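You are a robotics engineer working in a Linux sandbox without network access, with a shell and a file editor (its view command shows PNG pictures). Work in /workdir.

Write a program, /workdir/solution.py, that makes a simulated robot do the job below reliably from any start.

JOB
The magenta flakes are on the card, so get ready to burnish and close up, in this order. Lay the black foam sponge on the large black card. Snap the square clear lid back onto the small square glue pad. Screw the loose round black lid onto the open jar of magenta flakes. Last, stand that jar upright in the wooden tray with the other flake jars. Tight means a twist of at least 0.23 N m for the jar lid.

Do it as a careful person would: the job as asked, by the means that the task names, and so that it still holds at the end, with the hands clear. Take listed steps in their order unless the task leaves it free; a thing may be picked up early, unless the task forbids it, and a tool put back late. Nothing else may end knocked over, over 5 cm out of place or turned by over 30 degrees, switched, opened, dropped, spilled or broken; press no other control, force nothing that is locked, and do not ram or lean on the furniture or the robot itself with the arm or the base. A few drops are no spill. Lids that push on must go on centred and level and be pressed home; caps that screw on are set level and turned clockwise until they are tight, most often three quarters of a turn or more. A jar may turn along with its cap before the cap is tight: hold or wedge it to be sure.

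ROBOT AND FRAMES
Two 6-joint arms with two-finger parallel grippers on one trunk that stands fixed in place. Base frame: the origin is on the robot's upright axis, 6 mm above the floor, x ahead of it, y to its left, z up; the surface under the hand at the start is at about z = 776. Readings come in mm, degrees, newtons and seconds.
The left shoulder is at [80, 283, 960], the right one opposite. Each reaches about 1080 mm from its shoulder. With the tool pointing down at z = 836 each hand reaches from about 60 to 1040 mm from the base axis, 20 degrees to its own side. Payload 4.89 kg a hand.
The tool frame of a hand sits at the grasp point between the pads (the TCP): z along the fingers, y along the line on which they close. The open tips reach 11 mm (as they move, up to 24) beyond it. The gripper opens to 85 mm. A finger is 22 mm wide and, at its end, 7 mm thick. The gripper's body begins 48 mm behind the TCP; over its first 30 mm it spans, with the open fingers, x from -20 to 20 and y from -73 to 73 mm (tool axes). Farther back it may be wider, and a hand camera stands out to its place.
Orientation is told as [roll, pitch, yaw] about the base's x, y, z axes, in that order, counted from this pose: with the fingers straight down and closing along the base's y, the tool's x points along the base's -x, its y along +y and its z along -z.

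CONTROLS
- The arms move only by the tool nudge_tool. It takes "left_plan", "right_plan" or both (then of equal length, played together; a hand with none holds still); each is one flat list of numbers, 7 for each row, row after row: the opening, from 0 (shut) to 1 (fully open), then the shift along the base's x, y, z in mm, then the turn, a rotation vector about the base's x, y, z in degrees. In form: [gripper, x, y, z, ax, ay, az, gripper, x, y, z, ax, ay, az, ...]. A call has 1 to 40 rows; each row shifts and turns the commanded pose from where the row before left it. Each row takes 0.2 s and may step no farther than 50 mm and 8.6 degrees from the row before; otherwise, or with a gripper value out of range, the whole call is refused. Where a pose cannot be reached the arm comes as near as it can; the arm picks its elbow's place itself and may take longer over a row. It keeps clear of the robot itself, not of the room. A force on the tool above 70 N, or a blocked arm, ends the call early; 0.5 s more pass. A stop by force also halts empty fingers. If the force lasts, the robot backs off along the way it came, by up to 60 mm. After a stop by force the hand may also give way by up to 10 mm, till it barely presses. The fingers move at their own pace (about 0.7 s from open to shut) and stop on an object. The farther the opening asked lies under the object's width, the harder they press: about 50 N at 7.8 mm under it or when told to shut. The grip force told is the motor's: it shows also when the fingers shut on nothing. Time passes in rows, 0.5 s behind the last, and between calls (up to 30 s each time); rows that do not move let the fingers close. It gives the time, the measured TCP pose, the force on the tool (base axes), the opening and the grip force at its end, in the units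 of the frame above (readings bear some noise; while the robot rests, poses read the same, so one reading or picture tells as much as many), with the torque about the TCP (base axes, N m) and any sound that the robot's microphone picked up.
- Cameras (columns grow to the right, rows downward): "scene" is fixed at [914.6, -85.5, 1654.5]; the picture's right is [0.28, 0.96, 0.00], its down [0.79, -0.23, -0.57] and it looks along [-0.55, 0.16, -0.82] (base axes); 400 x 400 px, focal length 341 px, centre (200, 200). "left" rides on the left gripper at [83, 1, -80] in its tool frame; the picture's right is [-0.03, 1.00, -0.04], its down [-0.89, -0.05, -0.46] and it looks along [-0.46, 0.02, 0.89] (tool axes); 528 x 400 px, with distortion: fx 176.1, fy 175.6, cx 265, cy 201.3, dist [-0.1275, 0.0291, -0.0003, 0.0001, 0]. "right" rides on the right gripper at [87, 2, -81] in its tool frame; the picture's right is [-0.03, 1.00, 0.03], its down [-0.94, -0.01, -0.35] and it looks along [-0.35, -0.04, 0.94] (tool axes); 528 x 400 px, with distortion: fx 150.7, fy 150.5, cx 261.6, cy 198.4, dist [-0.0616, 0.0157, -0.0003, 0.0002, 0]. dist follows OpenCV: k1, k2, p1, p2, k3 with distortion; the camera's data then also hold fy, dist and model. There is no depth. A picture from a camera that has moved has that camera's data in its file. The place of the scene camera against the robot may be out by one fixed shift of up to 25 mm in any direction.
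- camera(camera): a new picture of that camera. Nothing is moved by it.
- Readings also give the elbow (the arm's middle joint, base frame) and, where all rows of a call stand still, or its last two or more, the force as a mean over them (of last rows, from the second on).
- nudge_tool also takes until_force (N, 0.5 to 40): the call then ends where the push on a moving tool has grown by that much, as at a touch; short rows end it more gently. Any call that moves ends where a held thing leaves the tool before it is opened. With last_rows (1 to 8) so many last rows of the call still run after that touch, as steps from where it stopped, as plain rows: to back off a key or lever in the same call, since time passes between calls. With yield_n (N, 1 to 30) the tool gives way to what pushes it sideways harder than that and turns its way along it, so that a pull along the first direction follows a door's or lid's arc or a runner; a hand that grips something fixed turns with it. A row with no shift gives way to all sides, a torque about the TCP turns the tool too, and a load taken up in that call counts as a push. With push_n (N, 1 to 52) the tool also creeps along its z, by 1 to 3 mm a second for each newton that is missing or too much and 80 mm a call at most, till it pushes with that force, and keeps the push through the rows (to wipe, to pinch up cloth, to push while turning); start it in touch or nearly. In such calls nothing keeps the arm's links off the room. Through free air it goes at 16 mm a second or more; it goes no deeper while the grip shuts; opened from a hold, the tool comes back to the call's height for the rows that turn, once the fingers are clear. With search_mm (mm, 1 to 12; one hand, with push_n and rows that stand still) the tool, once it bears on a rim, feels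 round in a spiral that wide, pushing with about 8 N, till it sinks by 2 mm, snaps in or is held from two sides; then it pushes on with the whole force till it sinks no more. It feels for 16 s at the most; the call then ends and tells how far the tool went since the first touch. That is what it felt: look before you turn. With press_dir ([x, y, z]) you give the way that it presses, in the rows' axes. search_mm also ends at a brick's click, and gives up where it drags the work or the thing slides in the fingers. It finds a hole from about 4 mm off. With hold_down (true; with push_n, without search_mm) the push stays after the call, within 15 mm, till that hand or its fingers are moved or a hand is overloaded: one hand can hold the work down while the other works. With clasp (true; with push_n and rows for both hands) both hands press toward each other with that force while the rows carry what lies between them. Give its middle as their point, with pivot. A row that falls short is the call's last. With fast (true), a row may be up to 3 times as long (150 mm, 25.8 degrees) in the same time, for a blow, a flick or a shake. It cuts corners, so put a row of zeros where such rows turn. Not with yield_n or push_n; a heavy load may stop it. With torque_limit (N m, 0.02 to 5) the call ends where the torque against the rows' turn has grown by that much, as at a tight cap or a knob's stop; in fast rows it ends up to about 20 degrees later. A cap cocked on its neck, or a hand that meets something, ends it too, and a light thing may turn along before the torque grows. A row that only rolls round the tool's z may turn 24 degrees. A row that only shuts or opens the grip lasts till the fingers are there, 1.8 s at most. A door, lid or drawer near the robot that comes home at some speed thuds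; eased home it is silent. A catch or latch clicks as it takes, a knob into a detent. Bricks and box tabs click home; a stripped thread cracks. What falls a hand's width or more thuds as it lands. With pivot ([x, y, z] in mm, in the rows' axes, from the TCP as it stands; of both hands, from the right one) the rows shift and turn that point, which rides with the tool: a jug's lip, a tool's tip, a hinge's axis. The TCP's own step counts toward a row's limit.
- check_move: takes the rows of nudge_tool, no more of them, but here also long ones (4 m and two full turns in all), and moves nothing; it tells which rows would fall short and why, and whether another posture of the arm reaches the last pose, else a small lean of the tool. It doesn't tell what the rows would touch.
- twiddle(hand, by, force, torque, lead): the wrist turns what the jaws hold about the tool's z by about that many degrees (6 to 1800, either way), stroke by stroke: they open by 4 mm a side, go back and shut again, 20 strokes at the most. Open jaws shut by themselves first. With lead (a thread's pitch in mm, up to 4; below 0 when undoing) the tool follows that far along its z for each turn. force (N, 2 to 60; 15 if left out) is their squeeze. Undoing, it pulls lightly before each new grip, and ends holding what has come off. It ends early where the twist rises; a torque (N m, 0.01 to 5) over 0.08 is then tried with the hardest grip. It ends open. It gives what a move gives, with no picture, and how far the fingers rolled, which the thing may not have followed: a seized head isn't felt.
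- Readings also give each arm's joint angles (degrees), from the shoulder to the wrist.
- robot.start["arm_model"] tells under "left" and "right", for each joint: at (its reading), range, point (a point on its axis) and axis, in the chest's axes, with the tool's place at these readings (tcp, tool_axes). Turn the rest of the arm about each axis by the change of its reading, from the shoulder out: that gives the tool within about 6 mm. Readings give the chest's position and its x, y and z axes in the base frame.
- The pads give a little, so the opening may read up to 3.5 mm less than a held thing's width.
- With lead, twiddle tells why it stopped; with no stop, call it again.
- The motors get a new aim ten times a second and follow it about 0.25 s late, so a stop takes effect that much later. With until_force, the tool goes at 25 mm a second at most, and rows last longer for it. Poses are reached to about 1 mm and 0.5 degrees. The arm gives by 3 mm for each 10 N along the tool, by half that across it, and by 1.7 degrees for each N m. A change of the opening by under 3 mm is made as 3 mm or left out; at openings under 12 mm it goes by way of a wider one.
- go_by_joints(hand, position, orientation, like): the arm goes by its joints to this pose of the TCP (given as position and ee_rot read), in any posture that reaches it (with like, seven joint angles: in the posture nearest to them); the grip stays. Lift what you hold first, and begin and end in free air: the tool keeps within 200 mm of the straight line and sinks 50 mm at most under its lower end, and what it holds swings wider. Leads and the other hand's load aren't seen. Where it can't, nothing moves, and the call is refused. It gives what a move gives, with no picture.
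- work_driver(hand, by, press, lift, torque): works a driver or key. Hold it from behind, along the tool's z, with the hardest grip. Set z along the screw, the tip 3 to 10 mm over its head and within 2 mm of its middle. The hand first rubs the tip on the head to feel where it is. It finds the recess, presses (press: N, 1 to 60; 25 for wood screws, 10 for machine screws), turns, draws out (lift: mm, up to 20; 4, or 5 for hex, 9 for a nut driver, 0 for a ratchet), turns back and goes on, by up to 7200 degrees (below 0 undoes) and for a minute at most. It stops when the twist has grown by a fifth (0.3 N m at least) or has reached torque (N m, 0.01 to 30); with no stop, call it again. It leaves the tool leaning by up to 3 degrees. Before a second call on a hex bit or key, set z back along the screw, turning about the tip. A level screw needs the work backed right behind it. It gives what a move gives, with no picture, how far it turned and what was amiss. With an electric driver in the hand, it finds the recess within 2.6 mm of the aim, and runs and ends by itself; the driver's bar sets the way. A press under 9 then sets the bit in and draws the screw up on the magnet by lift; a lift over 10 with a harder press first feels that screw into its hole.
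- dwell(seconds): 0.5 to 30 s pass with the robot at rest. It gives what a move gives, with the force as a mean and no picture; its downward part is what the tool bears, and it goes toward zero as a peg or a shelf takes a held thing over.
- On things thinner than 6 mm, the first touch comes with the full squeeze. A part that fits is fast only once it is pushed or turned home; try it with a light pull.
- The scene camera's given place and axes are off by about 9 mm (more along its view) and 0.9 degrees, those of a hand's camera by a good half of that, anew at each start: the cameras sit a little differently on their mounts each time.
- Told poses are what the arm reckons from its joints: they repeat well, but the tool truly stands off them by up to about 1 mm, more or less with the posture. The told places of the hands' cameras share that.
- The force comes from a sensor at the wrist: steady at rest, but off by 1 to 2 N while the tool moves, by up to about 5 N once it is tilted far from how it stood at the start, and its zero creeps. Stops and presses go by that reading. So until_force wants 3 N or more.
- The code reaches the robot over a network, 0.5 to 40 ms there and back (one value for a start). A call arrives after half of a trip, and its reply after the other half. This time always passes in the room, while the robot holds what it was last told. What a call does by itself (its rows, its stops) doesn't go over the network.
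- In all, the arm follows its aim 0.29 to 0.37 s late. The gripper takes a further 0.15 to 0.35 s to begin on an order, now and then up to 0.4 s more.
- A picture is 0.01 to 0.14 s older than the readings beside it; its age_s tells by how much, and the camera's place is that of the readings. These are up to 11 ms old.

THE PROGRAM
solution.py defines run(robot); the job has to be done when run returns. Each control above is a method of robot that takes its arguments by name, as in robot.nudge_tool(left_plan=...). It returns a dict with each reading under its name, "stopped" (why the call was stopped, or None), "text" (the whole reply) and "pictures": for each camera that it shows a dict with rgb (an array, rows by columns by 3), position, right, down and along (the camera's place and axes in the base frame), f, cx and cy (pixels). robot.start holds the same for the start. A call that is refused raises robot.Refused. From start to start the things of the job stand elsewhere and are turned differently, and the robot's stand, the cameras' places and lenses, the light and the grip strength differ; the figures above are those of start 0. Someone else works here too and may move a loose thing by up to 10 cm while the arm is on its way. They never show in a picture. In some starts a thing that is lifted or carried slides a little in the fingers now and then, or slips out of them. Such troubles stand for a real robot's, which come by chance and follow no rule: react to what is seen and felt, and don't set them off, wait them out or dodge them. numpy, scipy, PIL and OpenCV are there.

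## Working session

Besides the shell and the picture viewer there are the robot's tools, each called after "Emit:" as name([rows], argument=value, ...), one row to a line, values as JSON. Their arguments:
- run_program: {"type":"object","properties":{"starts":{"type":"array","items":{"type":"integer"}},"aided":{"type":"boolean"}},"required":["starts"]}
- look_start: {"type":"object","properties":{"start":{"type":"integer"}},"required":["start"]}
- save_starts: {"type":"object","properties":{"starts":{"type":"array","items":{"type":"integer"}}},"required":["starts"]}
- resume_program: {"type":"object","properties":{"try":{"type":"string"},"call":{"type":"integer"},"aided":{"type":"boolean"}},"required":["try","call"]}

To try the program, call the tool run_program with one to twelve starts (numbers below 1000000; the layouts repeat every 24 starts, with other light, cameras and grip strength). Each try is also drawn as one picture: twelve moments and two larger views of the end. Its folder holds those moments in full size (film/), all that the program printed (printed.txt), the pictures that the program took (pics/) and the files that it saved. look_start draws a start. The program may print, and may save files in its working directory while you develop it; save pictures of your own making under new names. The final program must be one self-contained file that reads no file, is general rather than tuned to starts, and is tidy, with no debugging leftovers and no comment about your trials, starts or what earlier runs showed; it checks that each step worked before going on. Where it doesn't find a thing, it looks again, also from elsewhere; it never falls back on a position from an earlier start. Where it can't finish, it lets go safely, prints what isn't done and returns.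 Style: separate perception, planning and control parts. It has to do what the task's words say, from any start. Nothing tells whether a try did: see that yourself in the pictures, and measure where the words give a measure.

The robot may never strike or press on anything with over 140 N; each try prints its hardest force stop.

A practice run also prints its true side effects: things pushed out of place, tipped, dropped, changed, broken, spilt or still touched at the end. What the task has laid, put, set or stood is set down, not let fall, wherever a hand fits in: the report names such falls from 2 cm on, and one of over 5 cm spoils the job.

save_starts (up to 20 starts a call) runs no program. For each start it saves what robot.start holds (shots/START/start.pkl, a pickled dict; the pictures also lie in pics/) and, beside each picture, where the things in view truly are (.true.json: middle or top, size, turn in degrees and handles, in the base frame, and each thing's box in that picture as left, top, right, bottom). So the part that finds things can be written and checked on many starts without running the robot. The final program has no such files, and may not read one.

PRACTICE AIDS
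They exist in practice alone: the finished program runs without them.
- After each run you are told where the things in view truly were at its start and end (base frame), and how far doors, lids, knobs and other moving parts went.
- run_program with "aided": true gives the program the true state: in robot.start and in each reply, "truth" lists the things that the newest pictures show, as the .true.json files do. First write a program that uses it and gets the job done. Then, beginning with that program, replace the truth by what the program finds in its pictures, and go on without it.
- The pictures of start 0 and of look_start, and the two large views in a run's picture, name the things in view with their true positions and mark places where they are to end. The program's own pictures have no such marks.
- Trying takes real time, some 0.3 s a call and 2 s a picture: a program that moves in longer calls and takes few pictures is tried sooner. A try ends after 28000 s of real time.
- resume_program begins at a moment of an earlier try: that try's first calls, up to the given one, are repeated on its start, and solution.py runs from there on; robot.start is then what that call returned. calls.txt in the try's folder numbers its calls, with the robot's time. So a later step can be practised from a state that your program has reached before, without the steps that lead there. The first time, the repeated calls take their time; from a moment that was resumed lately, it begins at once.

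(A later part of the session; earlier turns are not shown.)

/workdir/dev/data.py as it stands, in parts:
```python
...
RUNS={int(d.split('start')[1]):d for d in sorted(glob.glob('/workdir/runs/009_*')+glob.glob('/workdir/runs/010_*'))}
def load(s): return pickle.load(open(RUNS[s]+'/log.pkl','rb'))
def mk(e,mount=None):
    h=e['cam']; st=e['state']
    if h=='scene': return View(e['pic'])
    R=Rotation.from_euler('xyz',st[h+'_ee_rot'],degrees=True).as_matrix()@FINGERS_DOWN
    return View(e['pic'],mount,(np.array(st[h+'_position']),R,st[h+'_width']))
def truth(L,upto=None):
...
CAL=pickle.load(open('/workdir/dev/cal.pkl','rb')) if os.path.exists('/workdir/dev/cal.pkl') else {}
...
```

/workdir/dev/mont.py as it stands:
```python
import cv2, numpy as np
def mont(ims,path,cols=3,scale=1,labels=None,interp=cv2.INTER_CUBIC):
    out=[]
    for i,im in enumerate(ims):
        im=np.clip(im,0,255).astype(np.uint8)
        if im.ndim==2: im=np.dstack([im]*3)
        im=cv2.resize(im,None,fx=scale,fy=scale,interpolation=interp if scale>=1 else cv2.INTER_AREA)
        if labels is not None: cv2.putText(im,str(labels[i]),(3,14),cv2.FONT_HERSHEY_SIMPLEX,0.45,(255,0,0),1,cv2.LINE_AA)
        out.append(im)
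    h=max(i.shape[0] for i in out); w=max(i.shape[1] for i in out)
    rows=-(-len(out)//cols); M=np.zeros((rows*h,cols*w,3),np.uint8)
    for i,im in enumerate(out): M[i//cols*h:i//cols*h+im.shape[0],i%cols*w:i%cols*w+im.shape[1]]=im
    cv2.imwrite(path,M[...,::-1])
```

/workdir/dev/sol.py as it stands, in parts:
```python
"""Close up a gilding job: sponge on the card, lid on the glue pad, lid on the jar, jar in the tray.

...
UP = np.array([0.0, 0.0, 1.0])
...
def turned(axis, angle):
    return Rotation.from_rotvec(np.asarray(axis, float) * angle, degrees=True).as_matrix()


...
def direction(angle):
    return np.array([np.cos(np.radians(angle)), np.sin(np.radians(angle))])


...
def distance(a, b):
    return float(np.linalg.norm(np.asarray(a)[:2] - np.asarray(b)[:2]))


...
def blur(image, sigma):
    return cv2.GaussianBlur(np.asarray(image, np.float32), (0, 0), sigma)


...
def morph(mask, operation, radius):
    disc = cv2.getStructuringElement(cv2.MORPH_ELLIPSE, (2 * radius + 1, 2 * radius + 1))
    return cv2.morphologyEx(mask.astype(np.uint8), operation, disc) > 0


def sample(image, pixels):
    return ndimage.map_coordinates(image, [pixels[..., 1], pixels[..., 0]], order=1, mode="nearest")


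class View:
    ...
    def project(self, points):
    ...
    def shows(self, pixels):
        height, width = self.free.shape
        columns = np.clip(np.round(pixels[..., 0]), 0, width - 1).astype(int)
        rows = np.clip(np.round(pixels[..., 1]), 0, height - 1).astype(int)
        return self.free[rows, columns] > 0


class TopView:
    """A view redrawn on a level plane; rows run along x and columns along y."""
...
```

View /workdir/dbg/a.png

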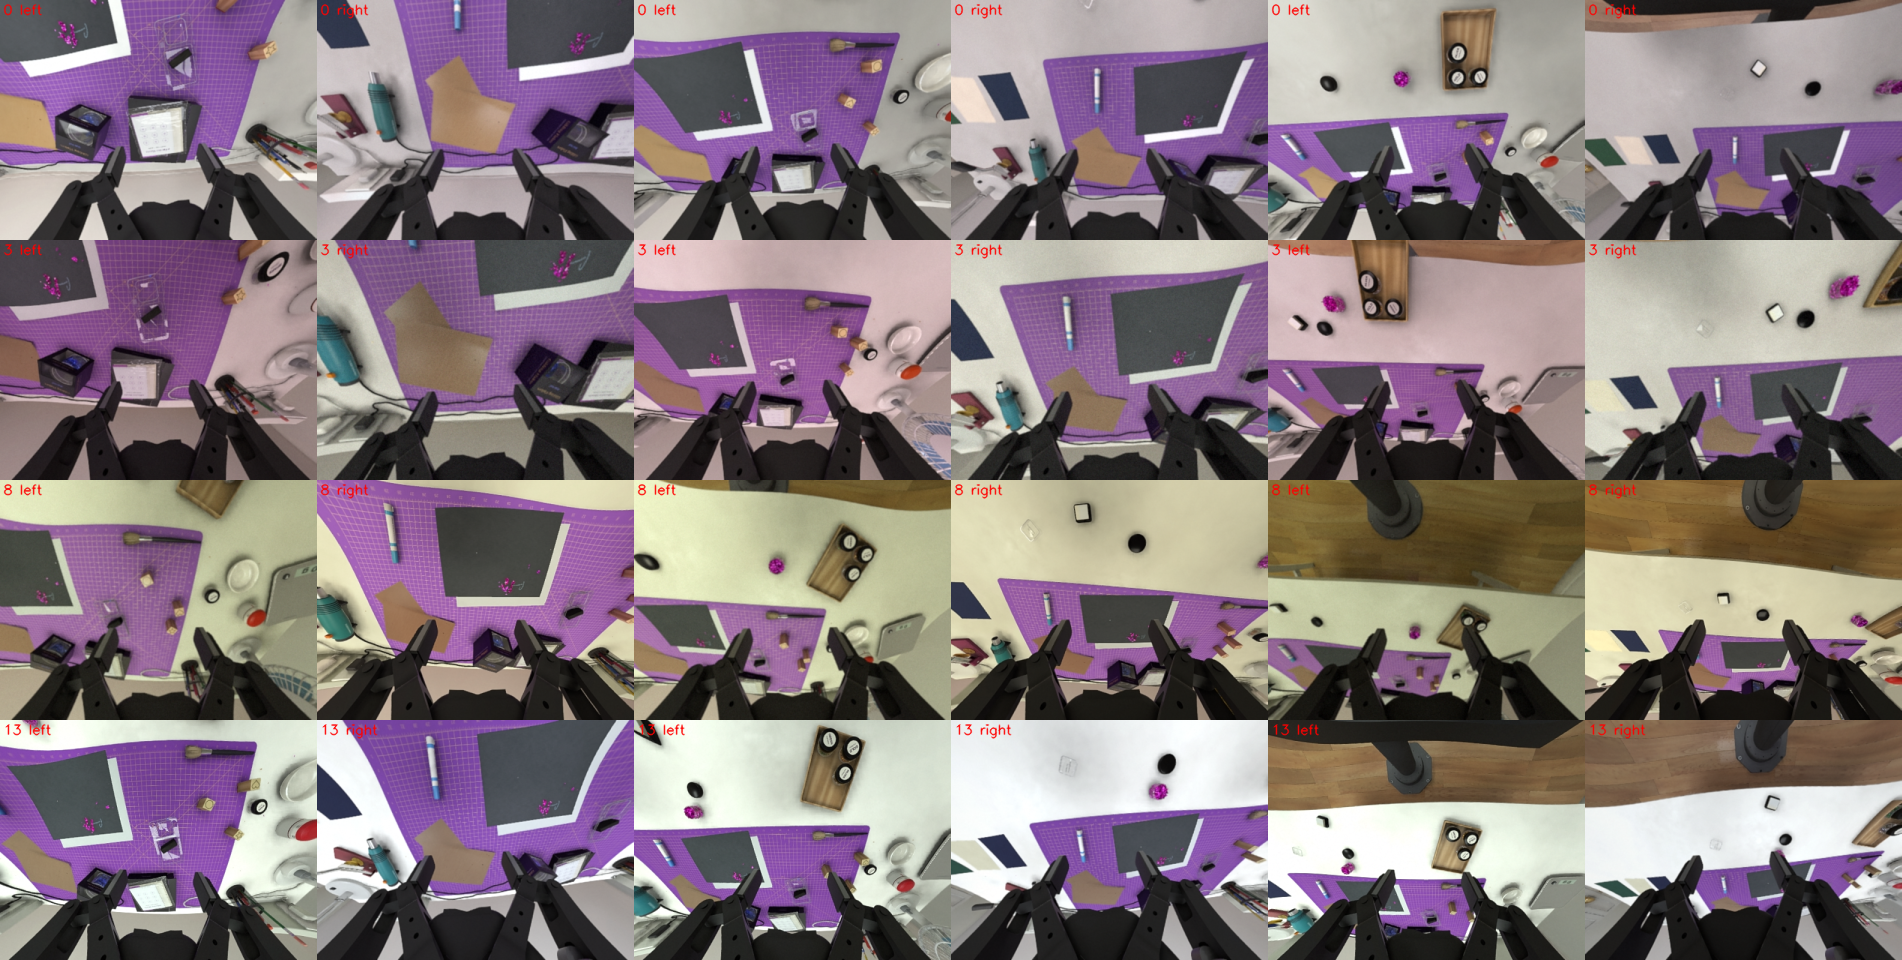

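```bash
cd /workdir/dev; cat > t_m.py <<'E'
from data import *
def white(vs,z):
    px=np.concatenate([ (lambda t:t.rgb[t.valid])(TopView(v,(550,0),450,z,5,55)) for v in vs])
    g=px.min(1); sel=(g>np.percentile(g,70))&(g<np.percentile(g,95))
    return np.median(px[sel],0)
ims=[];lab=[]
for s in sorted(RUNS):
    L=load(s); T=truth(L,0); z=T['z']
    E=[e for e in L if e['tag']=='survey' and e['cam']!='scene']
    V=[mk(e,CAL[s,e['cam']][0]) for e in E]
    W={h:white([v for v,e in zip(V,E) if e['cam']==h],z) for h in('left','right')}
    print(s,W)
    acc=0;wt=0
    for v,e in zip(V,E):
        t=TopView(v,(620,0),520,z+10,1.5,58)
        d=np.hypot(*(t.points[...,:2]-v.position[:2]).transpose(2,0,1))
        w=t.valid*np.exp(-d/25.)
        acc=acc+t.rgb/W[e['cam']]*w[...,None]; wt=wt+w
        def col(n,zz):
            p=v.project(np.array([*T[n]['centre'][:2],z+zz])); 
            return (np.array([sample(blur(v.rgb[...,k],1.5),p[None])[0] for k in range(3)])/W[e['cam']]) if v.shows(p) and distance(v.position,T[n]['centre'])<330 else ''
        print('   ',e['cam'][0],'card',col('large black card',3),'lid',col('jar lid',9),'spg',col('burnishing sponge',24),'jar',col('magenta flake jar',18),'pad',col('mini stamp pad',15))
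    ims.append((acc/np.maximum(wt,1e-12)[...,None]*210)[50:-50]); lab.append(s)
mont(ims[:6],'../dbg/a.png',cols=3,scale=0.95,labels=lab)
mont(ims[6:],'../dbg/b.png',cols=3,scale=0.95,labels=lab[6:])
E
python t_m.py
```

```text
0 {'left': array([196.88, 194.44, 187.18], dtype=float32), 'right': array([180.17, 172.27, 173.23], dtype=float32)}
    l card  lid  spg [0.21 0.2  0.2 ] jar  pad 
    r card [0.38 0.41 0.44] lid  spg  jar  pad 
    l card [0.36 0.39 0.42] lid  spg [0.19 0.18 0.18] jar  pad 
    r card [0.36 0.39 0.42] lid  spg  jar  pad 
    l card  lid [0.42 0.42 0.43] spg  jar [0.67 0.15 0.65] pad 
    r card  lid [0.05 0.04 0.05] spg  jar  pad [1.27 1.29 1.29]
2 {'left': array([252.25, 250.28, 240.72], dtype=float32), 'right': array([199.78, 199.69, 182.73], dtype=float32)}
    l card  lid  spg [0.2  0.19 0.19] jar  pad 
    r card [0.33 0.35 0.38] lid  spg  jar  pad 
    l card  lid  spg  jar [0.7  0.13 0.53] pad 
    r card [0.27 0.29 0.31] lid [0.05 0.04 0.04] spg  jar  pad [0.85 0.88 0.89]
    l card  lid  spg  jar [0.5  0.09 0.36] pad 
    r card  lid [0.34 0.35 0.36] spg  jar  pad [1.01 1.05 1.05]
3 {'left': array([200.85, 177.48, 179.58], dtype=float32), 'right': array([198.17, 195.78, 183.19], dtype=float32)}
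    l card  lid  spg [0.16 0.15 0.15] jar  pad 
    r card  lid  spg  jar  pad 
    l card [0.38 0.4  0.44] lid  spg [0.22 0.21 0.21] jar  pad 
    r card [0.36 0.39 0.42] lid  spg  jar  pad 
    l card  lid [0.35 0.36 0.37] spg  jar [0.77 0.05 0.63] pad 
    r card  lid [0.06 0.06 0.06] spg  jar [0.69 0.04 0.59] pad [1.19 1.23 1.23]
4 {'left': array([216.  , 214.24, 193.98], dtype=float32), 'right': array([206.88, 201.45, 195.  ], dtype=float32)}
    l card  lid  spg [0.16 0.15 0.14] jar  pad 
    r card  lid  spg  jar  pad 
    l card [0.29 0.3  0.31] lid  spg [0.18 0.17 0.16] jar  pad 
    r card [0.23 0.25 0.26] lid  spg  jar [0.51 0.15 0.4 ] pad 
    l card  lid [0.25 0.25 0.25] spg  jar [0.5  0.12 0.37] pad [1.08 1.11 1.09]
    r card  lid [0.05 0.05 0.05] spg  jar [0.51 0.09 0.34] pad [0.99 1.03 1.  ]
5 {'left': array([201.28, 193.48, 196.2 ], dtype=float32), 'right': array([191.21, 185.47, 183.98], dtype=float32)}
    l card [0.31 0.34 0.36] lid  spg [0.15 0.15 0.15] jar  pad 
    r card [0.29 0.32 0.35] lid  spg  jar  pad 
    l card [0.32 0.34 0.37] lid  spg [0.17 0.16 0.18] jar [0.71 0.17 0.59] pad 
    r card [0.32 0.34 0.37] lid [0.06 0.05 0.05] spg  jar [0.57 0.08 0.4 ] pad 
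    l card  lid [0.15 0.15 0.16] spg  jar [0.67 0.17 0.57] pad 
    r card  lid [0.08 0.08 0.08] spg  jar [0.74 0.2  0.54] pad [1.1  1.11 1.13]
7 {'left': array([187.96, 184.08, 173.9 ], dtype=float32), 'right': array([226.64, 208.23, 197.47], dtype=float32)}
    l card [0.39 0.42 0.46] lid  spg [0.22 0.21 0.21] jar  pad 
    r card [0.39 0.42 0.46] lid  spg  jar  pad 
    l card [0.37 0.4  0.43] lid  spg [0.22 0.22 0.21] jar  pad 
    r card [0.38 0.41 0.45] lid  spg  jar  pad [1.12 1.22 1.26]
    l card  lid [0.29 0.3  0.32] spg  jar [0.62 0.05 0.38] pad 
    r card  lid [0.1  0.09 0.1 ] spg  jar  pad [1.12 1.22 1.29]
8 {'left': array([201.88, 206.01, 168.11], dtype=float32), 'right': array([212.52, 206.52, 171.72], dtype=float32)}
    l card  lid  spg  jar  pad 
    r card [0.31 0.32 0.37] lid  spg  jar  pad 
    l card  lid  spg  jar [0.65 0.15 0.68] pad 
    r card [0.3  0.31 0.35] lid [0.05 0.05 0.05] spg  jar  pad [0.9  0.91 0.96]
    l card  lid  spg  jar [0.5 0.1 0.5] pad 
    r card  lid [0.29 0.29 0.32] spg  jar  pad [1.08 1.09 1.16]
10 {'left': array([190.18, 184.71, 178.44], dtype=float32), 'right': array([205.73, 198.74, 177.65], dtype=float32)}
    l card  lid  spg [0.15 0.15 0.13] jar  pad 
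    r card [0.31 0.33 0.35] lid  spg  jar  pad 
    l card [0.33 0.35 0.36] lid  spg [0.17 0.17 0.16] jar  pad 
    r card [0.35 0.37 0.39] lid  spg  jar [0.62 0.14 0.59] pad 
    l card  lid [0.37 0.37 0.37] spg  jar  pad 
    r card  lid [0.09 0.08 0.08] spg  jar [0.59 0.13 0.57] pad [1.05 1.08 1.07]
13 {'left': array([238.84, 248.41, 233.29], dtype=float32), 'right': array([237.83, 241.79, 243.  ], dtype=float32)}
    l card [0.3  0.33 0.35] lid  spg [0.16 0.16 0.16] jar  pad 
    r card [0.31 0.32 0.35] lid  spg  jar  pad 
    l card  lid [0.23 0.23 0.24] spg [0.14 0.13 0.13] jar [0.5  0.1  0.42] pad 
    r card [0.3  0.32 0.34] lid [0.05 0.05 0.05] spg  jar [0.75 0.17 0.7 ] pad 
    l card  lid  spg  jar  pad 
    r card  lid [0.22 0.22 0.23] spg  jar  pad [0.83 0.84 0.85]
14 {'left': array([186.75, 197.1 , 202.03], dtype=float32), 'right': array([250.4 , 235.02, 233.23], dtype=float32)}
    l card [0.29 0.31 0.34] lid  spg [0.16 0.16 0.15] jar  pad 
    r card [0.28 0.3  0.32] lid  spg  jar  pad 
    l card [0.26 0.28 0.3 ] lid [0.06 0.06 0.07] spg [0.13 0.13 0.13] jar [0.48 0.06 0.35] pad 
    r card [0.26 0.28 0.3 ] lid [0.06 0.05 0.05] spg  jar  pad 
    l card  lid [0.2  0.2  0.22] spg  jar [0.75 0.12 0.57] pad 
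    r card  lid [0.1 0.1 0.1] spg  jar  pad [0.71 0.72 0.72]
16 {'left': array([198.78, 185.65, 168.14], dtype=float32), 'right': array([196.73, 196.4 , 196.34], dtype=float32)}
    l card [0.33 0.35 0.38] lid  spg [0.2  0.19 0.19] jar  pad 
    r card  lid  spg  jar  pad 
    l card [0.34 0.36 0.39] lid  spg [0.22 0.2  0.21] jar [0.66 0.19 0.58] pad 
    r card [0.34 0.36 0.4 ] lid  spg  jar  pad 
    l card  lid [0.23 0.22 0.24] spg  jar [0.71 0.18 0.65] pad 
    r card  lid [0.06 0.05 0.06] spg  jar [0.67 0.17 0.57] pad 
17 {'left': array([234.08, 239.92, 240.51], dtype=float32), 'right': array([241.34, 237.02, 229.  ], dtype=float32)}
    l card  lid  spg [0.15 0.15 0.15] jar  pad 
    r card [0.32 0.35 0.37] lid  spg  jar  pad 
    l card  lid  spg [0.15 0.14 0.16] jar  pad 
    r card [0.29 0.32 0.35] lid [0.05 0.04 0.05] spg  jar  pad 
    l card  lid [0.17 0.17 0.18] spg  jar [0.57 0.06 0.47] pad 
    r card  lid [0.06 0.06 0.06] spg  jar  pad [0.82 0.84 0.85]
```

View /workdir/dbg/a.png

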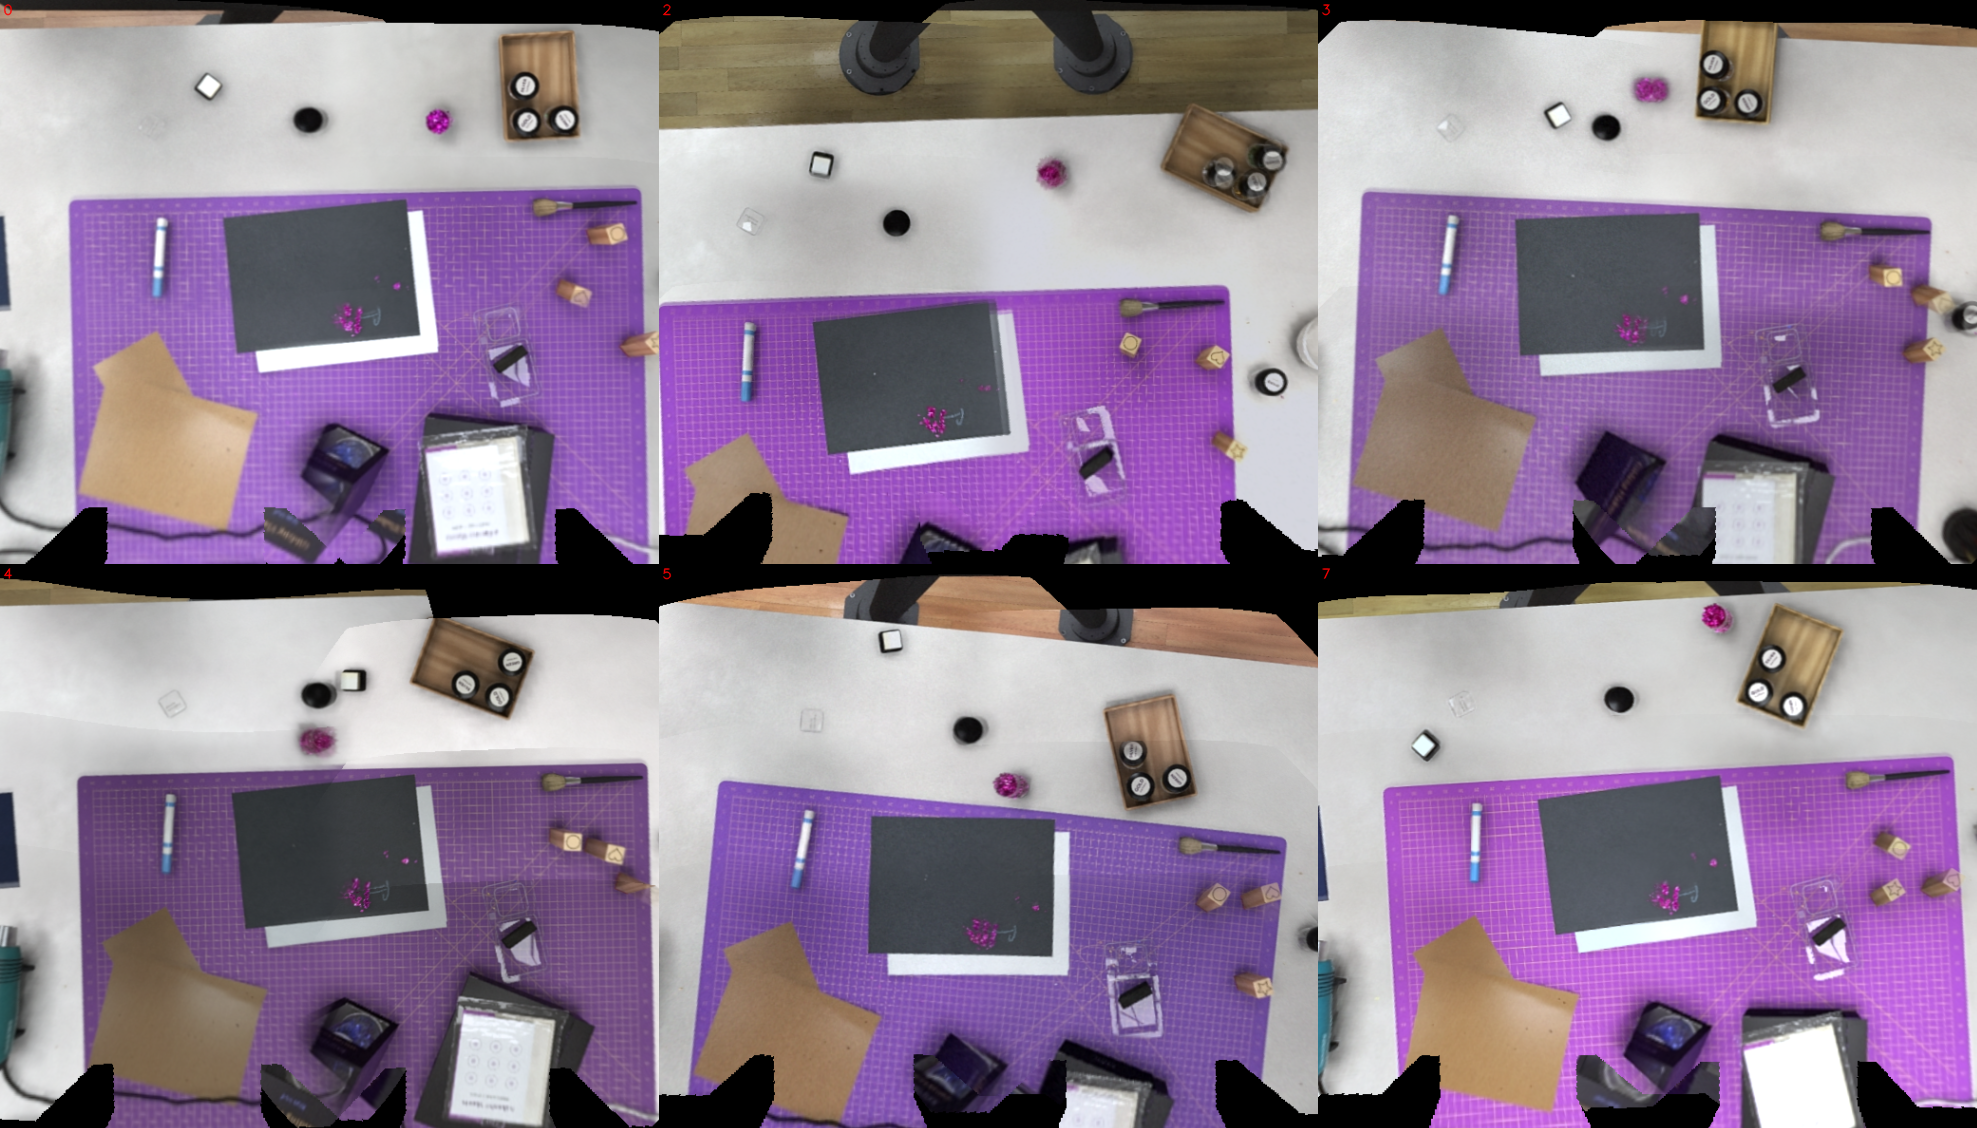

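```bash
cd /workdir/dev; cat > t_c.py <<'E'
from data import *
import sys
def white(vs,z):
    px=np.concatenate([ (lambda t:t.rgb[t.valid])(TopView(v,(550,0),450,z,5,55)) for v in vs])
    g=px.min(1); sel=(g>np.percentile(g,70))&(g<np.percentile(g,95))
    return np.median(px[sel],0)
for name,h,out in(('magenta flake jar',24,'a'),('mini stamp pad',15,'b')):
    ims=[];lab=[]
    for s in [0,2,3,4,7,8,13,14]:
        L=load(s); z=truth(L)['z']
        for i,e in enumerate(L):
            if e['tag'] in(name,name+' top'):
                W=white([mk(q,CAL[s,q['cam']][0]) for q in L if q['tag']=='survey' and q['cam']==e['cam']],z)
                T=truth(L,i); t=TopView(mk(e,CAL[s,e['cam']][0]),T[name]['centre'],37,z+h,0.47,80)
                ims.append(t.rgb/W*210); lab.append(s)
    mont(ims,'../dbg/%s.png'%out,cols=12,labels=lab)
E
python t_c.py
```

```text
(no output)
```

View /workdir/dbg/a.png

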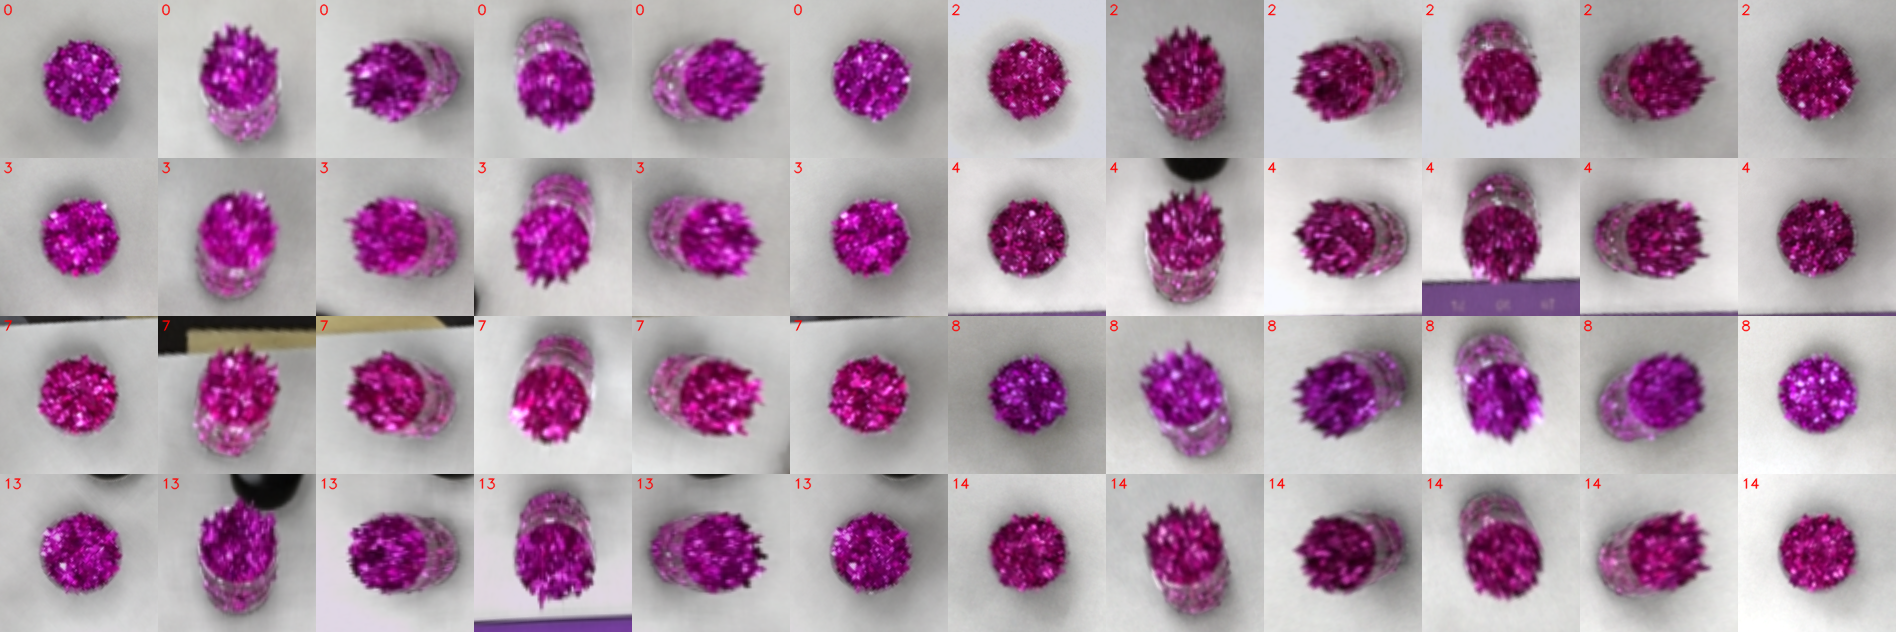

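View /workdir/dbg/b.png

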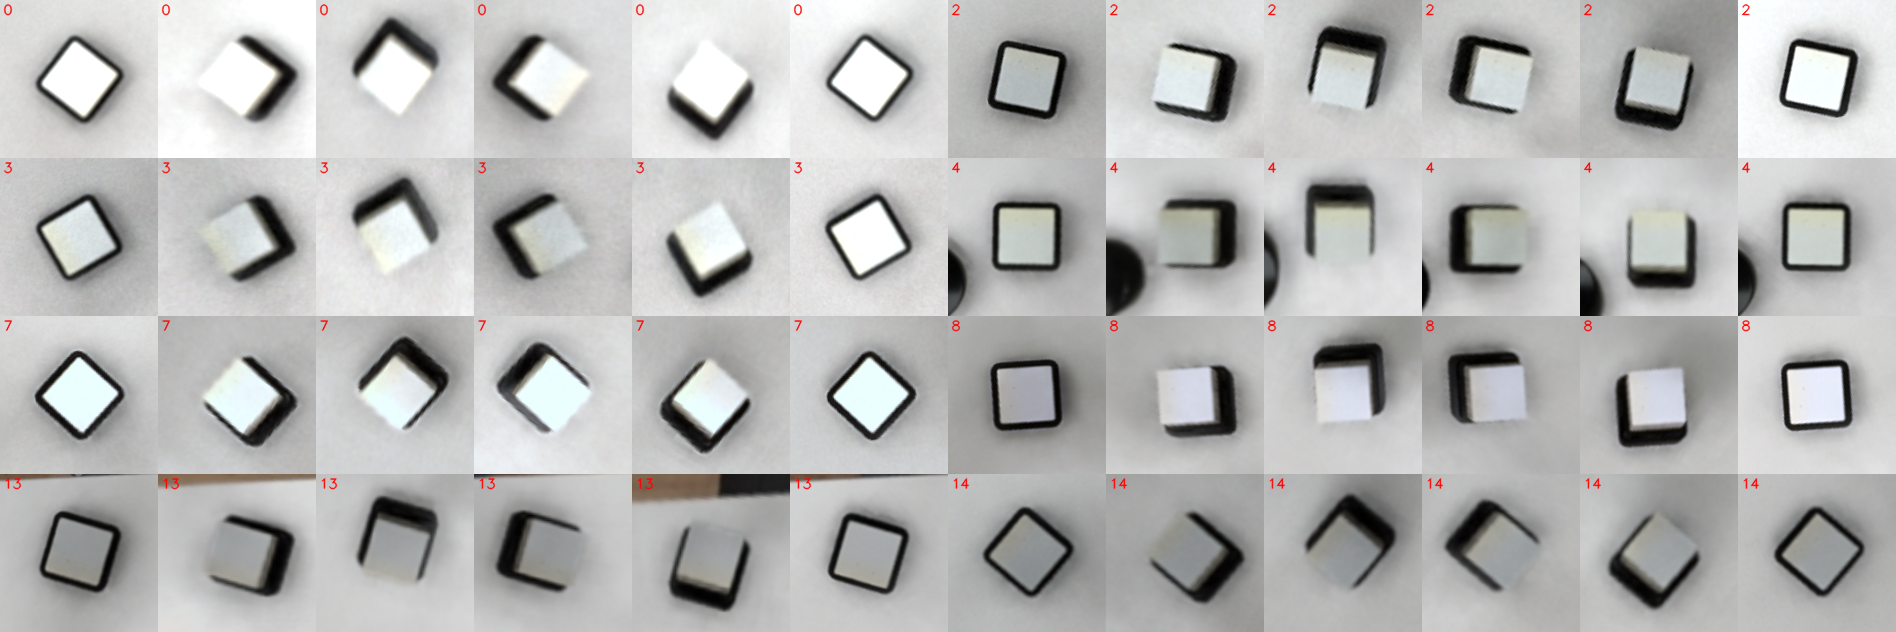

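```bash
cd /workdir; cat > src/20_find.py <<'E'


# ======================================================================================
# Perception: finding things by their outlines
# ======================================================================================

def ramp(value, no, yes):
    return np.clip((value - no) / (yes - no), 0, 1)


def white_level(views, z):
    """The colour that the pale table has for one camera."""
    tops = [TopView(view, view.position, 250, z, step=5, slant=50) for view in views]
    colours = np.concatenate([top.rgb[top.valid] for top in tops])
    level = colours.min(1)
    return np.median(colours[level > 0.8 * np.percentile(level, 93)], axis=0)


def brightness(colour):
    return np.log(colour.max(-1) + 0.06)


def greyness(colour):
    return np.log(colour.mean(-1) + 0.06)


def greenness(colour):
    return np.log(colour[..., 1] + 0.15)


def blueness(colour):
    return np.log(colour[..., 2] + 0.1)


def is_black(colour):
    return ramp(colour.max(-1), 0.3, 0.15)


def is_dark_grey(colour):
    return ramp(colour.max(-1), 0.62, 0.5) * ramp(np.ptp(colour, axis=-1), 0.2, 0.1)


def is_foam(colour):
    return ramp(colour.max(-1), 0.4, 0.28) * ramp(colour.min(-1), 0.04, 0.08)


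def is_pale(colour):
    return ramp(colour.min(-1), 0.35, 0.5) * ramp(colour.min(-1) / (colour.max(-1) + 1e-3), 0.65, 0.8)


def is_magenta(colour):
    return ramp((np.minimum(colour[..., 0], colour[..., 2]) + 0.05) / (colour[..., 1] + 0.05), 1.2, 1.8)


def is_wood(colour):
    return ramp((colour[..., :2].min(-1) + 0.05) / (colour[..., 2] + 0.05), 1.05, 1.2)


@dataclass(frozen=True)
class Kind:
    """A thing's looks from above: a rounded rectangle that is dark in `shade` and has `face` inside."""
    name: str
    length: float
    width: float
    corner: float
    height: float
    outline_height: float
    shade: object
    face: object
    rim: float = 0.0
    contrast: float = 0.25

    @property
    def period(self):
        return 180.0 if self.length > self.width else 90.0

    @property
    def round(self):
        return 2 * self.corner >= self.length

    @property
    def radius(self):
        return float(np.hypot(self.length / 2 - self.corner, self.width / 2 - self.corner) + self.corner)


CARD = Kind("black card", 286, 216, 1, 3, 3, brightness, is_dark_grey)
TRAY = Kind("wooden tray", 165, 115, 2, 33, 17, blueness, is_wood)
SPONGE = Kind("sponge", 49, 17, 1, 28, 22, brightness, is_foam)
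GLUE_PAD = Kind("glue pad", 35, 35, 4, 19, 8, brightness, is_pale, rim=3.0)
PAD_LID = Kind("clear lid", 35, 35, 4, 13, 10, greyness, is_pale, rim=1.0, contrast=0.02)
JAR_LID = Kind("black lid", 42, 42, 21, 11, 6, brightness, is_black)
OPEN_JAR = Kind("open jar", 37, 37, 18.5, 32, 22, greenness, is_magenta)
SHUT_JAR = Kind("shut jar", 42, 42, 21, 32, 25, brightness, is_black)
LABELLED_JAR = Kind("labelled jar", 42, 42, 21, 33, 31, brightness, is_pale, rim=7.0)


@dataclass(frozen=True)
class Thing:
    kind: Kind
    place: np.ndarray
    yaw: float = 0.0
    score: float = 0.0
    length: float = 0.0
    width: float = 0.0

    def to_local(self, places):
        return (np.asarray(places)[..., :2] - self.place) @ turned(UP, self.yaw)[:2, :2]

    def gap(self, places):
        """How far places lie outside the outline; below zero inside it."""
        corner = self.kind.corner
        over = np.abs(self.to_local(places)) - (np.array([self.length, self.width]) / 2 - corner)
        return np.linalg.norm(np.maximum(over, 0), axis=-1) + np.minimum(over.max(-1), 0) - corner


def outline(kind, length, width, yaw):
    """Evenly spread points on a rounded rectangle about the origin, and their outward normals."""
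    corner = min(length, width) / 2 if kind.round else kind.corner
    spacing = (kind.length + kind.width) / 60
    points, normals = [], []
    for side in range(4):
        across, along = (length, width) if side % 2 == 0 else (width, length)
        nominal = kind.width if side % 2 == 0 else kind.length
        out, forward = direction(90 * side), direction(90 * side + 90)
        count = int(round((nominal - 2 * kind.corner) / spacing))
        for share in (np.arange(count) + 0.5) / max(count, 1) - 0.5:
            points.append(out * across / 2 + forward * share * (along - 2 * corner))
            normals.append(out)
        count = int(round(np.pi / 2 * kind.corner / spacing))
        for share in (np.arange(count) + 0.5) / max(count, 1):
            normals.append(direction(90 * (side + share)))
            points.append(out * (across / 2 - corner) + forward * (along / 2 - corner) + corner * normals[-1])
    turn = turned(UP, yaw)[:2, :2]
    return np.array(points) @ turn.T, np.array(normals) @ turn.T


def edge_map(views, kind, centre, half, z, step, sigma):
    """Unit edge directions and the face's likeness, each cell taken from the views most nearly above it."""
    total, weights = 0.0, 1e-9
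    for view in views:
        top = TopView(view, centre, half, z, step, slant=55)
        colour = top.rgb / view.white
        slope = np.stack(np.gradient(blur(kind.shade(colour), sigma / step), step), -1)
        slope /= np.sqrt((slope ** 2).sum(-1, keepdims=True) + (0.2 * kind.contrast / sigma) ** 2)
        aside = np.linalg.norm(top.points[..., :2] - view.position[:2], axis=-1) / (view.position[2] - z)
        weight = (morph(top.valid, cv2.MORPH_ERODE, int(2 * sigma / step)) * np.exp(-4 * aside ** 2))[..., None]
        total = total + weight * np.dstack([slope, kind.face(colour)])
        weights = weights + weight
    return np.asarray(total / weights, np.float32), top.points[..., :2]


def search(views, kind, centre, half, table, count=4):
    """The likeliest places of one kind of thing in a square about the centre, the best first."""
    sigma = max(1.5, 0.6 * kind.rim) if kind.rim else max(3.0, kind.width / 30)
    step = sigma / 1.5
    layers, places = edge_map(views, kind, centre, half + kind.radius, table + kind.outline_height, step, sigma)
    reach = int((kind.radius + 3 * sigma) / step)
    cells = np.stack(np.mgrid[-reach:reach + 1, -reach:reach + 1], -1) * step
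    turns = 1 if kind.round else int(np.radians(kind.period) * kind.radius / (1.5 * sigma))
    best, best_yaw = np.zeros(places.shape[:2], np.float32), np.zeros(places.shape[:2])
    for yaw in np.arange(turns) * kind.period / turns:
        gap = Thing(kind, np.zeros(2), yaw, 0, kind.length, kind.width).gap(cells)
        off = gap + kind.rim / 2
        profile = np.exp(-0.5 * (off / sigma) ** 2) * (off if kind.rim else 1)
        normals = np.stack(np.gradient(gap, step), -1)
        inside = gap < -kind.rim - 0.12 * kind.width
        kernel = np.dstack([normals * (profile / np.abs(profile).sum())[..., None], inside / inside.sum()])
        along_x, along_y, face = (cv2.filter2D(layers[..., i], -1, kernel[..., i], borderType=cv2.BORDER_CONSTANT)
                                  for i in range(3))
        score = (along_x + along_y) * ramp(face, 0.2, 0.7)
        best_yaw[score > best] = yaw
        best = np.maximum(best, score)
    best[np.abs(places - np.asarray(centre)[:2]).max(-1) > half] = 0
    things = []
    for _ in range(count):
        cell = np.unravel_index(best.argmax(), best.shape)
        things.append(Thing(kind, places[cell], best_yaw[cell], float(best[cell]), kind.length, kind.width))
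        best[np.linalg.norm(places - places[cell], axis=-1) < 1.5 * kind.radius] = 0
    return things
E
cat >> dev/data.py <<'E'
NAMES={'large black card':CARD,'tray':TRAY,'burnishing sponge':SPONGE,'mini stamp pad':GLUE_PAD,'pad lid':PAD_LID,'jar lid':JAR_LID,'magenta flake jar':OPEN_JAR}
def prep(s):
    L=load(s); z=truth(L)['z']
    for e in L:
        if e['cam']!='scene': e['view']=mk(e,CAL[s,e['cam']][0])
    for h in('left','right'):
        W=white_level([e['view'] for e in L if e['cam']==h and e['tag']=='survey'],z)
        for e in L:
            if e['cam']==h: e['view'].white=W
    return L,z
E
cat > dev/t_f.py <<'E'
from data import *
R={n:[] for n in NAMES}
for s in sorted(RUNS):
    L,z=prep(s); T=truth(L,9)
    V=[e['view'] for e in L if e['tag']=='survey' and e['cam']!='scene']
    for n,k in NAMES.items():
        t=time.time(); F=search(V,k,(620,0),520,z); dt=time.time()-t
        R[n].append('%2d %.1fs '%(s,dt)+' | '.join('%s%.2f %s'%('*' if distance(f.place,T[n]['centre'])<15 else ' ',f.score,(f.place-T[n]['centre'][:2]).round()) for f in F[:3]))
for n in R: print(n); print('\n'.join(R[n]))
E
cd dev; python t_f.py
```

```text
large black card
 0 0.6s *0.91 [-2.  2.] |  0.10 [348. 261.] |  0.03 [338. -32.]
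 2 0.6s *0.92 [-1. -3.] |  0.18 [-520.  285.] |  0.14 [-510.  -51.]
 3 0.6s *0.90 [-1.  2.] |  0.11 [287. 102.] |  0.01 [402. 362.]
 4 0.7s *0.91 [-1. -3.] |  0.15 [344.  60.] |  0.07 [181. 290.]
 5 0.7s *0.91 [-1. -2.] |  0.05 [383. 233.] |  0.00 [-764. -655.]
 7 0.7s *0.91 [-1. -1.] |  0.05 [368. 258.] |  0.02 [320. -20.]
 8 0.6s *0.93 [-3. -1.] |  0.05 [-521.  316.] |  0.02 [-281.  585.]
10 0.6s *0.91 [-3.  1.] |  0.15 [372. 265.] |  0.03 [372.  -4.]
13 0.6s *0.90 [1. 1.] |  0.17 [-517.  140.] |  0.04 [-503. -129.]
14 0.6s *0.92 [-3. -2.] |  0.08 [352. 276.] |  0.03 [333. -12.]
16 0.6s *0.91 [-1. -1.] |  0.06 [345.  33.] |  0.00 [-346.  196.]
17 0.6s *0.92 [-2.  2.] |  0.13 [348. 261.] |  0.05 [-439.  256.]
tray
 0 2.0s *0.87 [1. 1.] |  0.45 [ 484. -609.] |  0.36 [ 650. -563.]
 2 2.1s *0.72 [4. 3.] |  0.44 [ 625. -667.] |  0.44 [-126. -138.]
 3 2.1s *0.59 [2. 3.] |  0.41 [ 606. -400.] |  0.21 [ 498. -510.]
 4 2.1s *0.85 [1. 1.] |  0.48 [ 468. -528.] |  0.40 [ 611. -441.]
 5 2.1s *0.80 [-6.  0.] |  0.49 [ 362. -585.] |  0.33 [ 520. -552.]
 7 2.0s *0.88 [-0.  2.] |  0.52 [ 624. -448.] |  0.47 [ 486. -537.]
 8 2.0s *0.79 [0. 0.] |  0.46 [-230. -255.] |  0.43 [-255. -603.]
10 2.0s *0.66 [1. 2.] |  0.47 [ 379. -606.] |  0.37 [ 535. -565.]
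13 2.0s *0.91 [-0.  0.] |  0.42 [ 467. -618.] |  0.40 [-184. -406.]
14 2.0s *0.75 [1. 4.] |  0.47 [ 428. -758.] |  0.42 [ 569. -673.]
16 1.9s *0.73 [-1. -0.] |  0.54 [ 576. -512.] |  0.25 [ 426. -504.]
17 1.9s *0.90 [-0. -2.] |  0.46 [ 442. -669.] |  0.34 [-235.  -58.]
burnishing sponge
 0 1.0s *0.87 [ 0. -1.] |  0.74 [ 152. -203.] |  0.71 [ 232. -133.]
 2 1.0s *0.87 [-5.  1.] |  0.65 [-613.   13.] |  0.57 [-417.  233.]
 3 1.0s *0.87 [ 0. -1.] |  0.71 [-234.  133.] |  0.70 [270.  27.]
 4 1.0s *0.85 [-1. -4.] |  0.69 [101.  42.] |  0.69 [-447.   -6.]
 5 1.0s *0.88 [-5. -2.] |  0.72 [-233.  146.] |  0.67 [-567.  -36.]
 7 0.9s *0.88 [-1. -1.] |  0.74 [335. -59.] |  0.71 [ 283. -121.]
 8 0.9s  0.69 [-445.  247.] |  0.61 [-683.   87.] |  0.60 [-431.  305.]
10 1.0s *0.90 [-1. -3.] |  0.77 [-237.  127.] |  0.70 [323. -49.]
13 0.9s *0.85 [-4. -3.] |  0.62 [-596.  -51.] |  0.60 [196.  25.]
14 0.9s *0.90 [-2. -2.] |  0.76 [-246.  112.] |  0.74 [234. -92.]
16 0.9s *0.86 [-1. -4.] |  0.81 [ 269. -140.] |  0.74 [319. -44.]
17 0.9s *0.90 [-3.  0.] |  0.76 [-229.  146.] |  0.71 [255.  18.]
mini stamp pad
 0 2.8s *0.81 [-0.  1.] |  0.56 [ -1. 500.] |  0.49 [ 55. 505.]
 2 2.8s *0.76 [-0. -1.] |  0.53 [343. 716.] |  0.37 [614. 427.]
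 3 2.8s *0.78 [-0.  0.] |  0.52 [-21. 298.] |  0.49 [-81. 243.]
 4 2.7s *0.61 [-1.  0.] |  0.52 [-31. 256.] |  0.50 [  4. 180.]
 5 2.8s *0.83 [-2.  1.] |  0.49 [216. 452.] |  0.43 [228. 393.]
 7 2.7s *0.64 [-0.  1.] |  0.52 [-137.  550.] |  0.46 [-85. 529.]
 8 2.6s *0.79 [-0. -2.] |  0.52 [385. 687.] |  0.44 [109. 693.]
10 2.6s *0.63 [-0. -1.] |  0.51 [ 17. 651.] |  0.51 [274. 860.]
13 2.6s *0.72 [-0.  2.] |  0.45 [360. 650.] |  0.40 [ 81. 481.]
14 2.6s *0.77 [ 0. -1.] |  0.44 [ 36. 770.] |  0.41 [ 39. 830.]
16 2.6s  0.52 [  3. 453.] |  0.51 [ 57. 390.] |  0.42 [ 60. 447.]
17 2.5s *0.80 [ 1. -0.] |  0.50 [424. 675.] |  0.36 [102. 571.]
pad lid
 0 4.1s  0.73 [-63.  90.] |  0.60 [-64. 590.] |  0.51 [ -8. 594.]
 2 4.0s *0.72 [-0. -1.] |  0.62 [-89. 110.] |  0.57 [254. 824.]
 3 4.1s *0.73 [-1. -0.] |  0.73 [-20. 171.] |  0.57 [-102.  416.]
 4 4.0s *0.85 [-0. -0.] |  0.54 [-66. 537.] |  0.52 [-37. 282.]
 5 4.1s *0.82 [-1.  1.] |  0.64 [-128.  127.] |  0.49 [ 89. 578.]
 7 3.9s *0.62 [-0. -0.] |  0.55 [ 65. -59.] |  0.54 [-71. 490.]
 8 3.9s  0.63 [-30. 122.] |  0.57 [353. 807.] |  0.52 [307. 621.]
10 3.8s *0.75 [-1.  1.] |  0.66 [  1. -60.] |  0.60 [274. 798.]
13 3.8s *0.73 [-0.  2.] |  0.57 [-123.  171.] |  0.53 [239. 820.]
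14 3.8s *0.73 [-0.  1.] |  0.55 [-104.  -66.] |  0.49 [-67. 704.]
16 3.7s *0.79 [ 1. -0.] |  0.55 [-81. 508.] |  0.51 [768.  11.]
17 3.9s *0.71 [-0. -0.] |  0.53 [343. 787.] |  0.52 [-81. 115.]
jar lid
 0 0.4s *0.96 [1. 0.] |  0.44 [563.  58.] |  0.38 [-173.  -68.]
 2 0.4s *0.96 [ 0. -1.] |  0.72 [508. 331.] |  0.64 [-278.  305.]
 3 0.4s *0.97 [0. 0.] |  0.54 [302. 562.] |  0.53 [498.   4.]
 4 0.4s *0.95 [-2. -1.] |  0.56 [572.  59.] |  0.50 [554.  11.]
 5 0.4s *0.95 [-3.  2.] |  0.73 [411. 260.] |  0.65 [327. 548.]
 7 0.4s *0.94 [ 0. -1.] |  0.48 [552.  29.] |  0.44 [566.  71.]
 8 0.4s *0.96 [-1. -1.] |  0.61 [403. 279.] |  0.59 [-313.  335.]
10 0.4s *0.95 [-1.  1.] |  0.59 [389. 303.] |  0.57 [495.   7.]
13 0.4s *0.97 [-2.  1.] |  0.74 [368. 327.] |  0.73 [494. 333.]
14 0.4s *0.96 [-1.  1.] |  0.71 [377. 313.] |  0.63 [-185.  199.]
16 0.4s *0.96 [-1. -1.] |  0.52 [563.  57.] |  0.40 [535.  -3.]
17 0.4s *0.97 [1. 0.] |  0.67 [-163.  236.] |  0.60 [409. 270.]
magenta flake jar
 0 0.3s *0.96 [0. 0.] |  0.41 [ 316. -132.] |  0.33 [386. 296.]
 2 0.3s *0.90 [-0. -2.] |  0.61 [ 388. -194.] |  0.52 [204. 252.]
 3 0.3s *0.81 [ -0. -10.] |  0.65 [ 2. 18.] |  0.41 [554. -74.]
 4 0.3s *0.75 [0. 6.] |  0.29 [234.  78.] |  0.22 [476.  -0.]
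 5 0.3s *0.82 [-2. -4.] |  0.42 [ 400. -104.] |  0.38 [234. -64.]
 7 0.3s *0.93 [-0. -2.] |  0.58 [236. 340.] |  0.55 [ 610. -490.]
 8 0.3s *0.96 [-0. -0.] |  0.52 [ 450. -388.] |  0.44 [ 282. -348.]
10 0.3s *0.85 [0. 4.] |  0.51 [404.  52.] |  0.39 [464.  22.]
13 0.3s *0.91 [-0.  8.] |  0.53 [110. 518.] |  0.51 [232. 522.]
14 0.3s *0.94 [-2.  0.] |  0.43 [ 82. 236.] |  0.43 [ 282. -178.]
16 0.3s *0.68 [-2. -6.] |  0.50 [238.  70.] |  0.29 [ 50. 492.]
17 0.3s *0.97 [-2.  0.] |  0.51 [ 548. -276.] |  0.50 [ 374. -234.]
```

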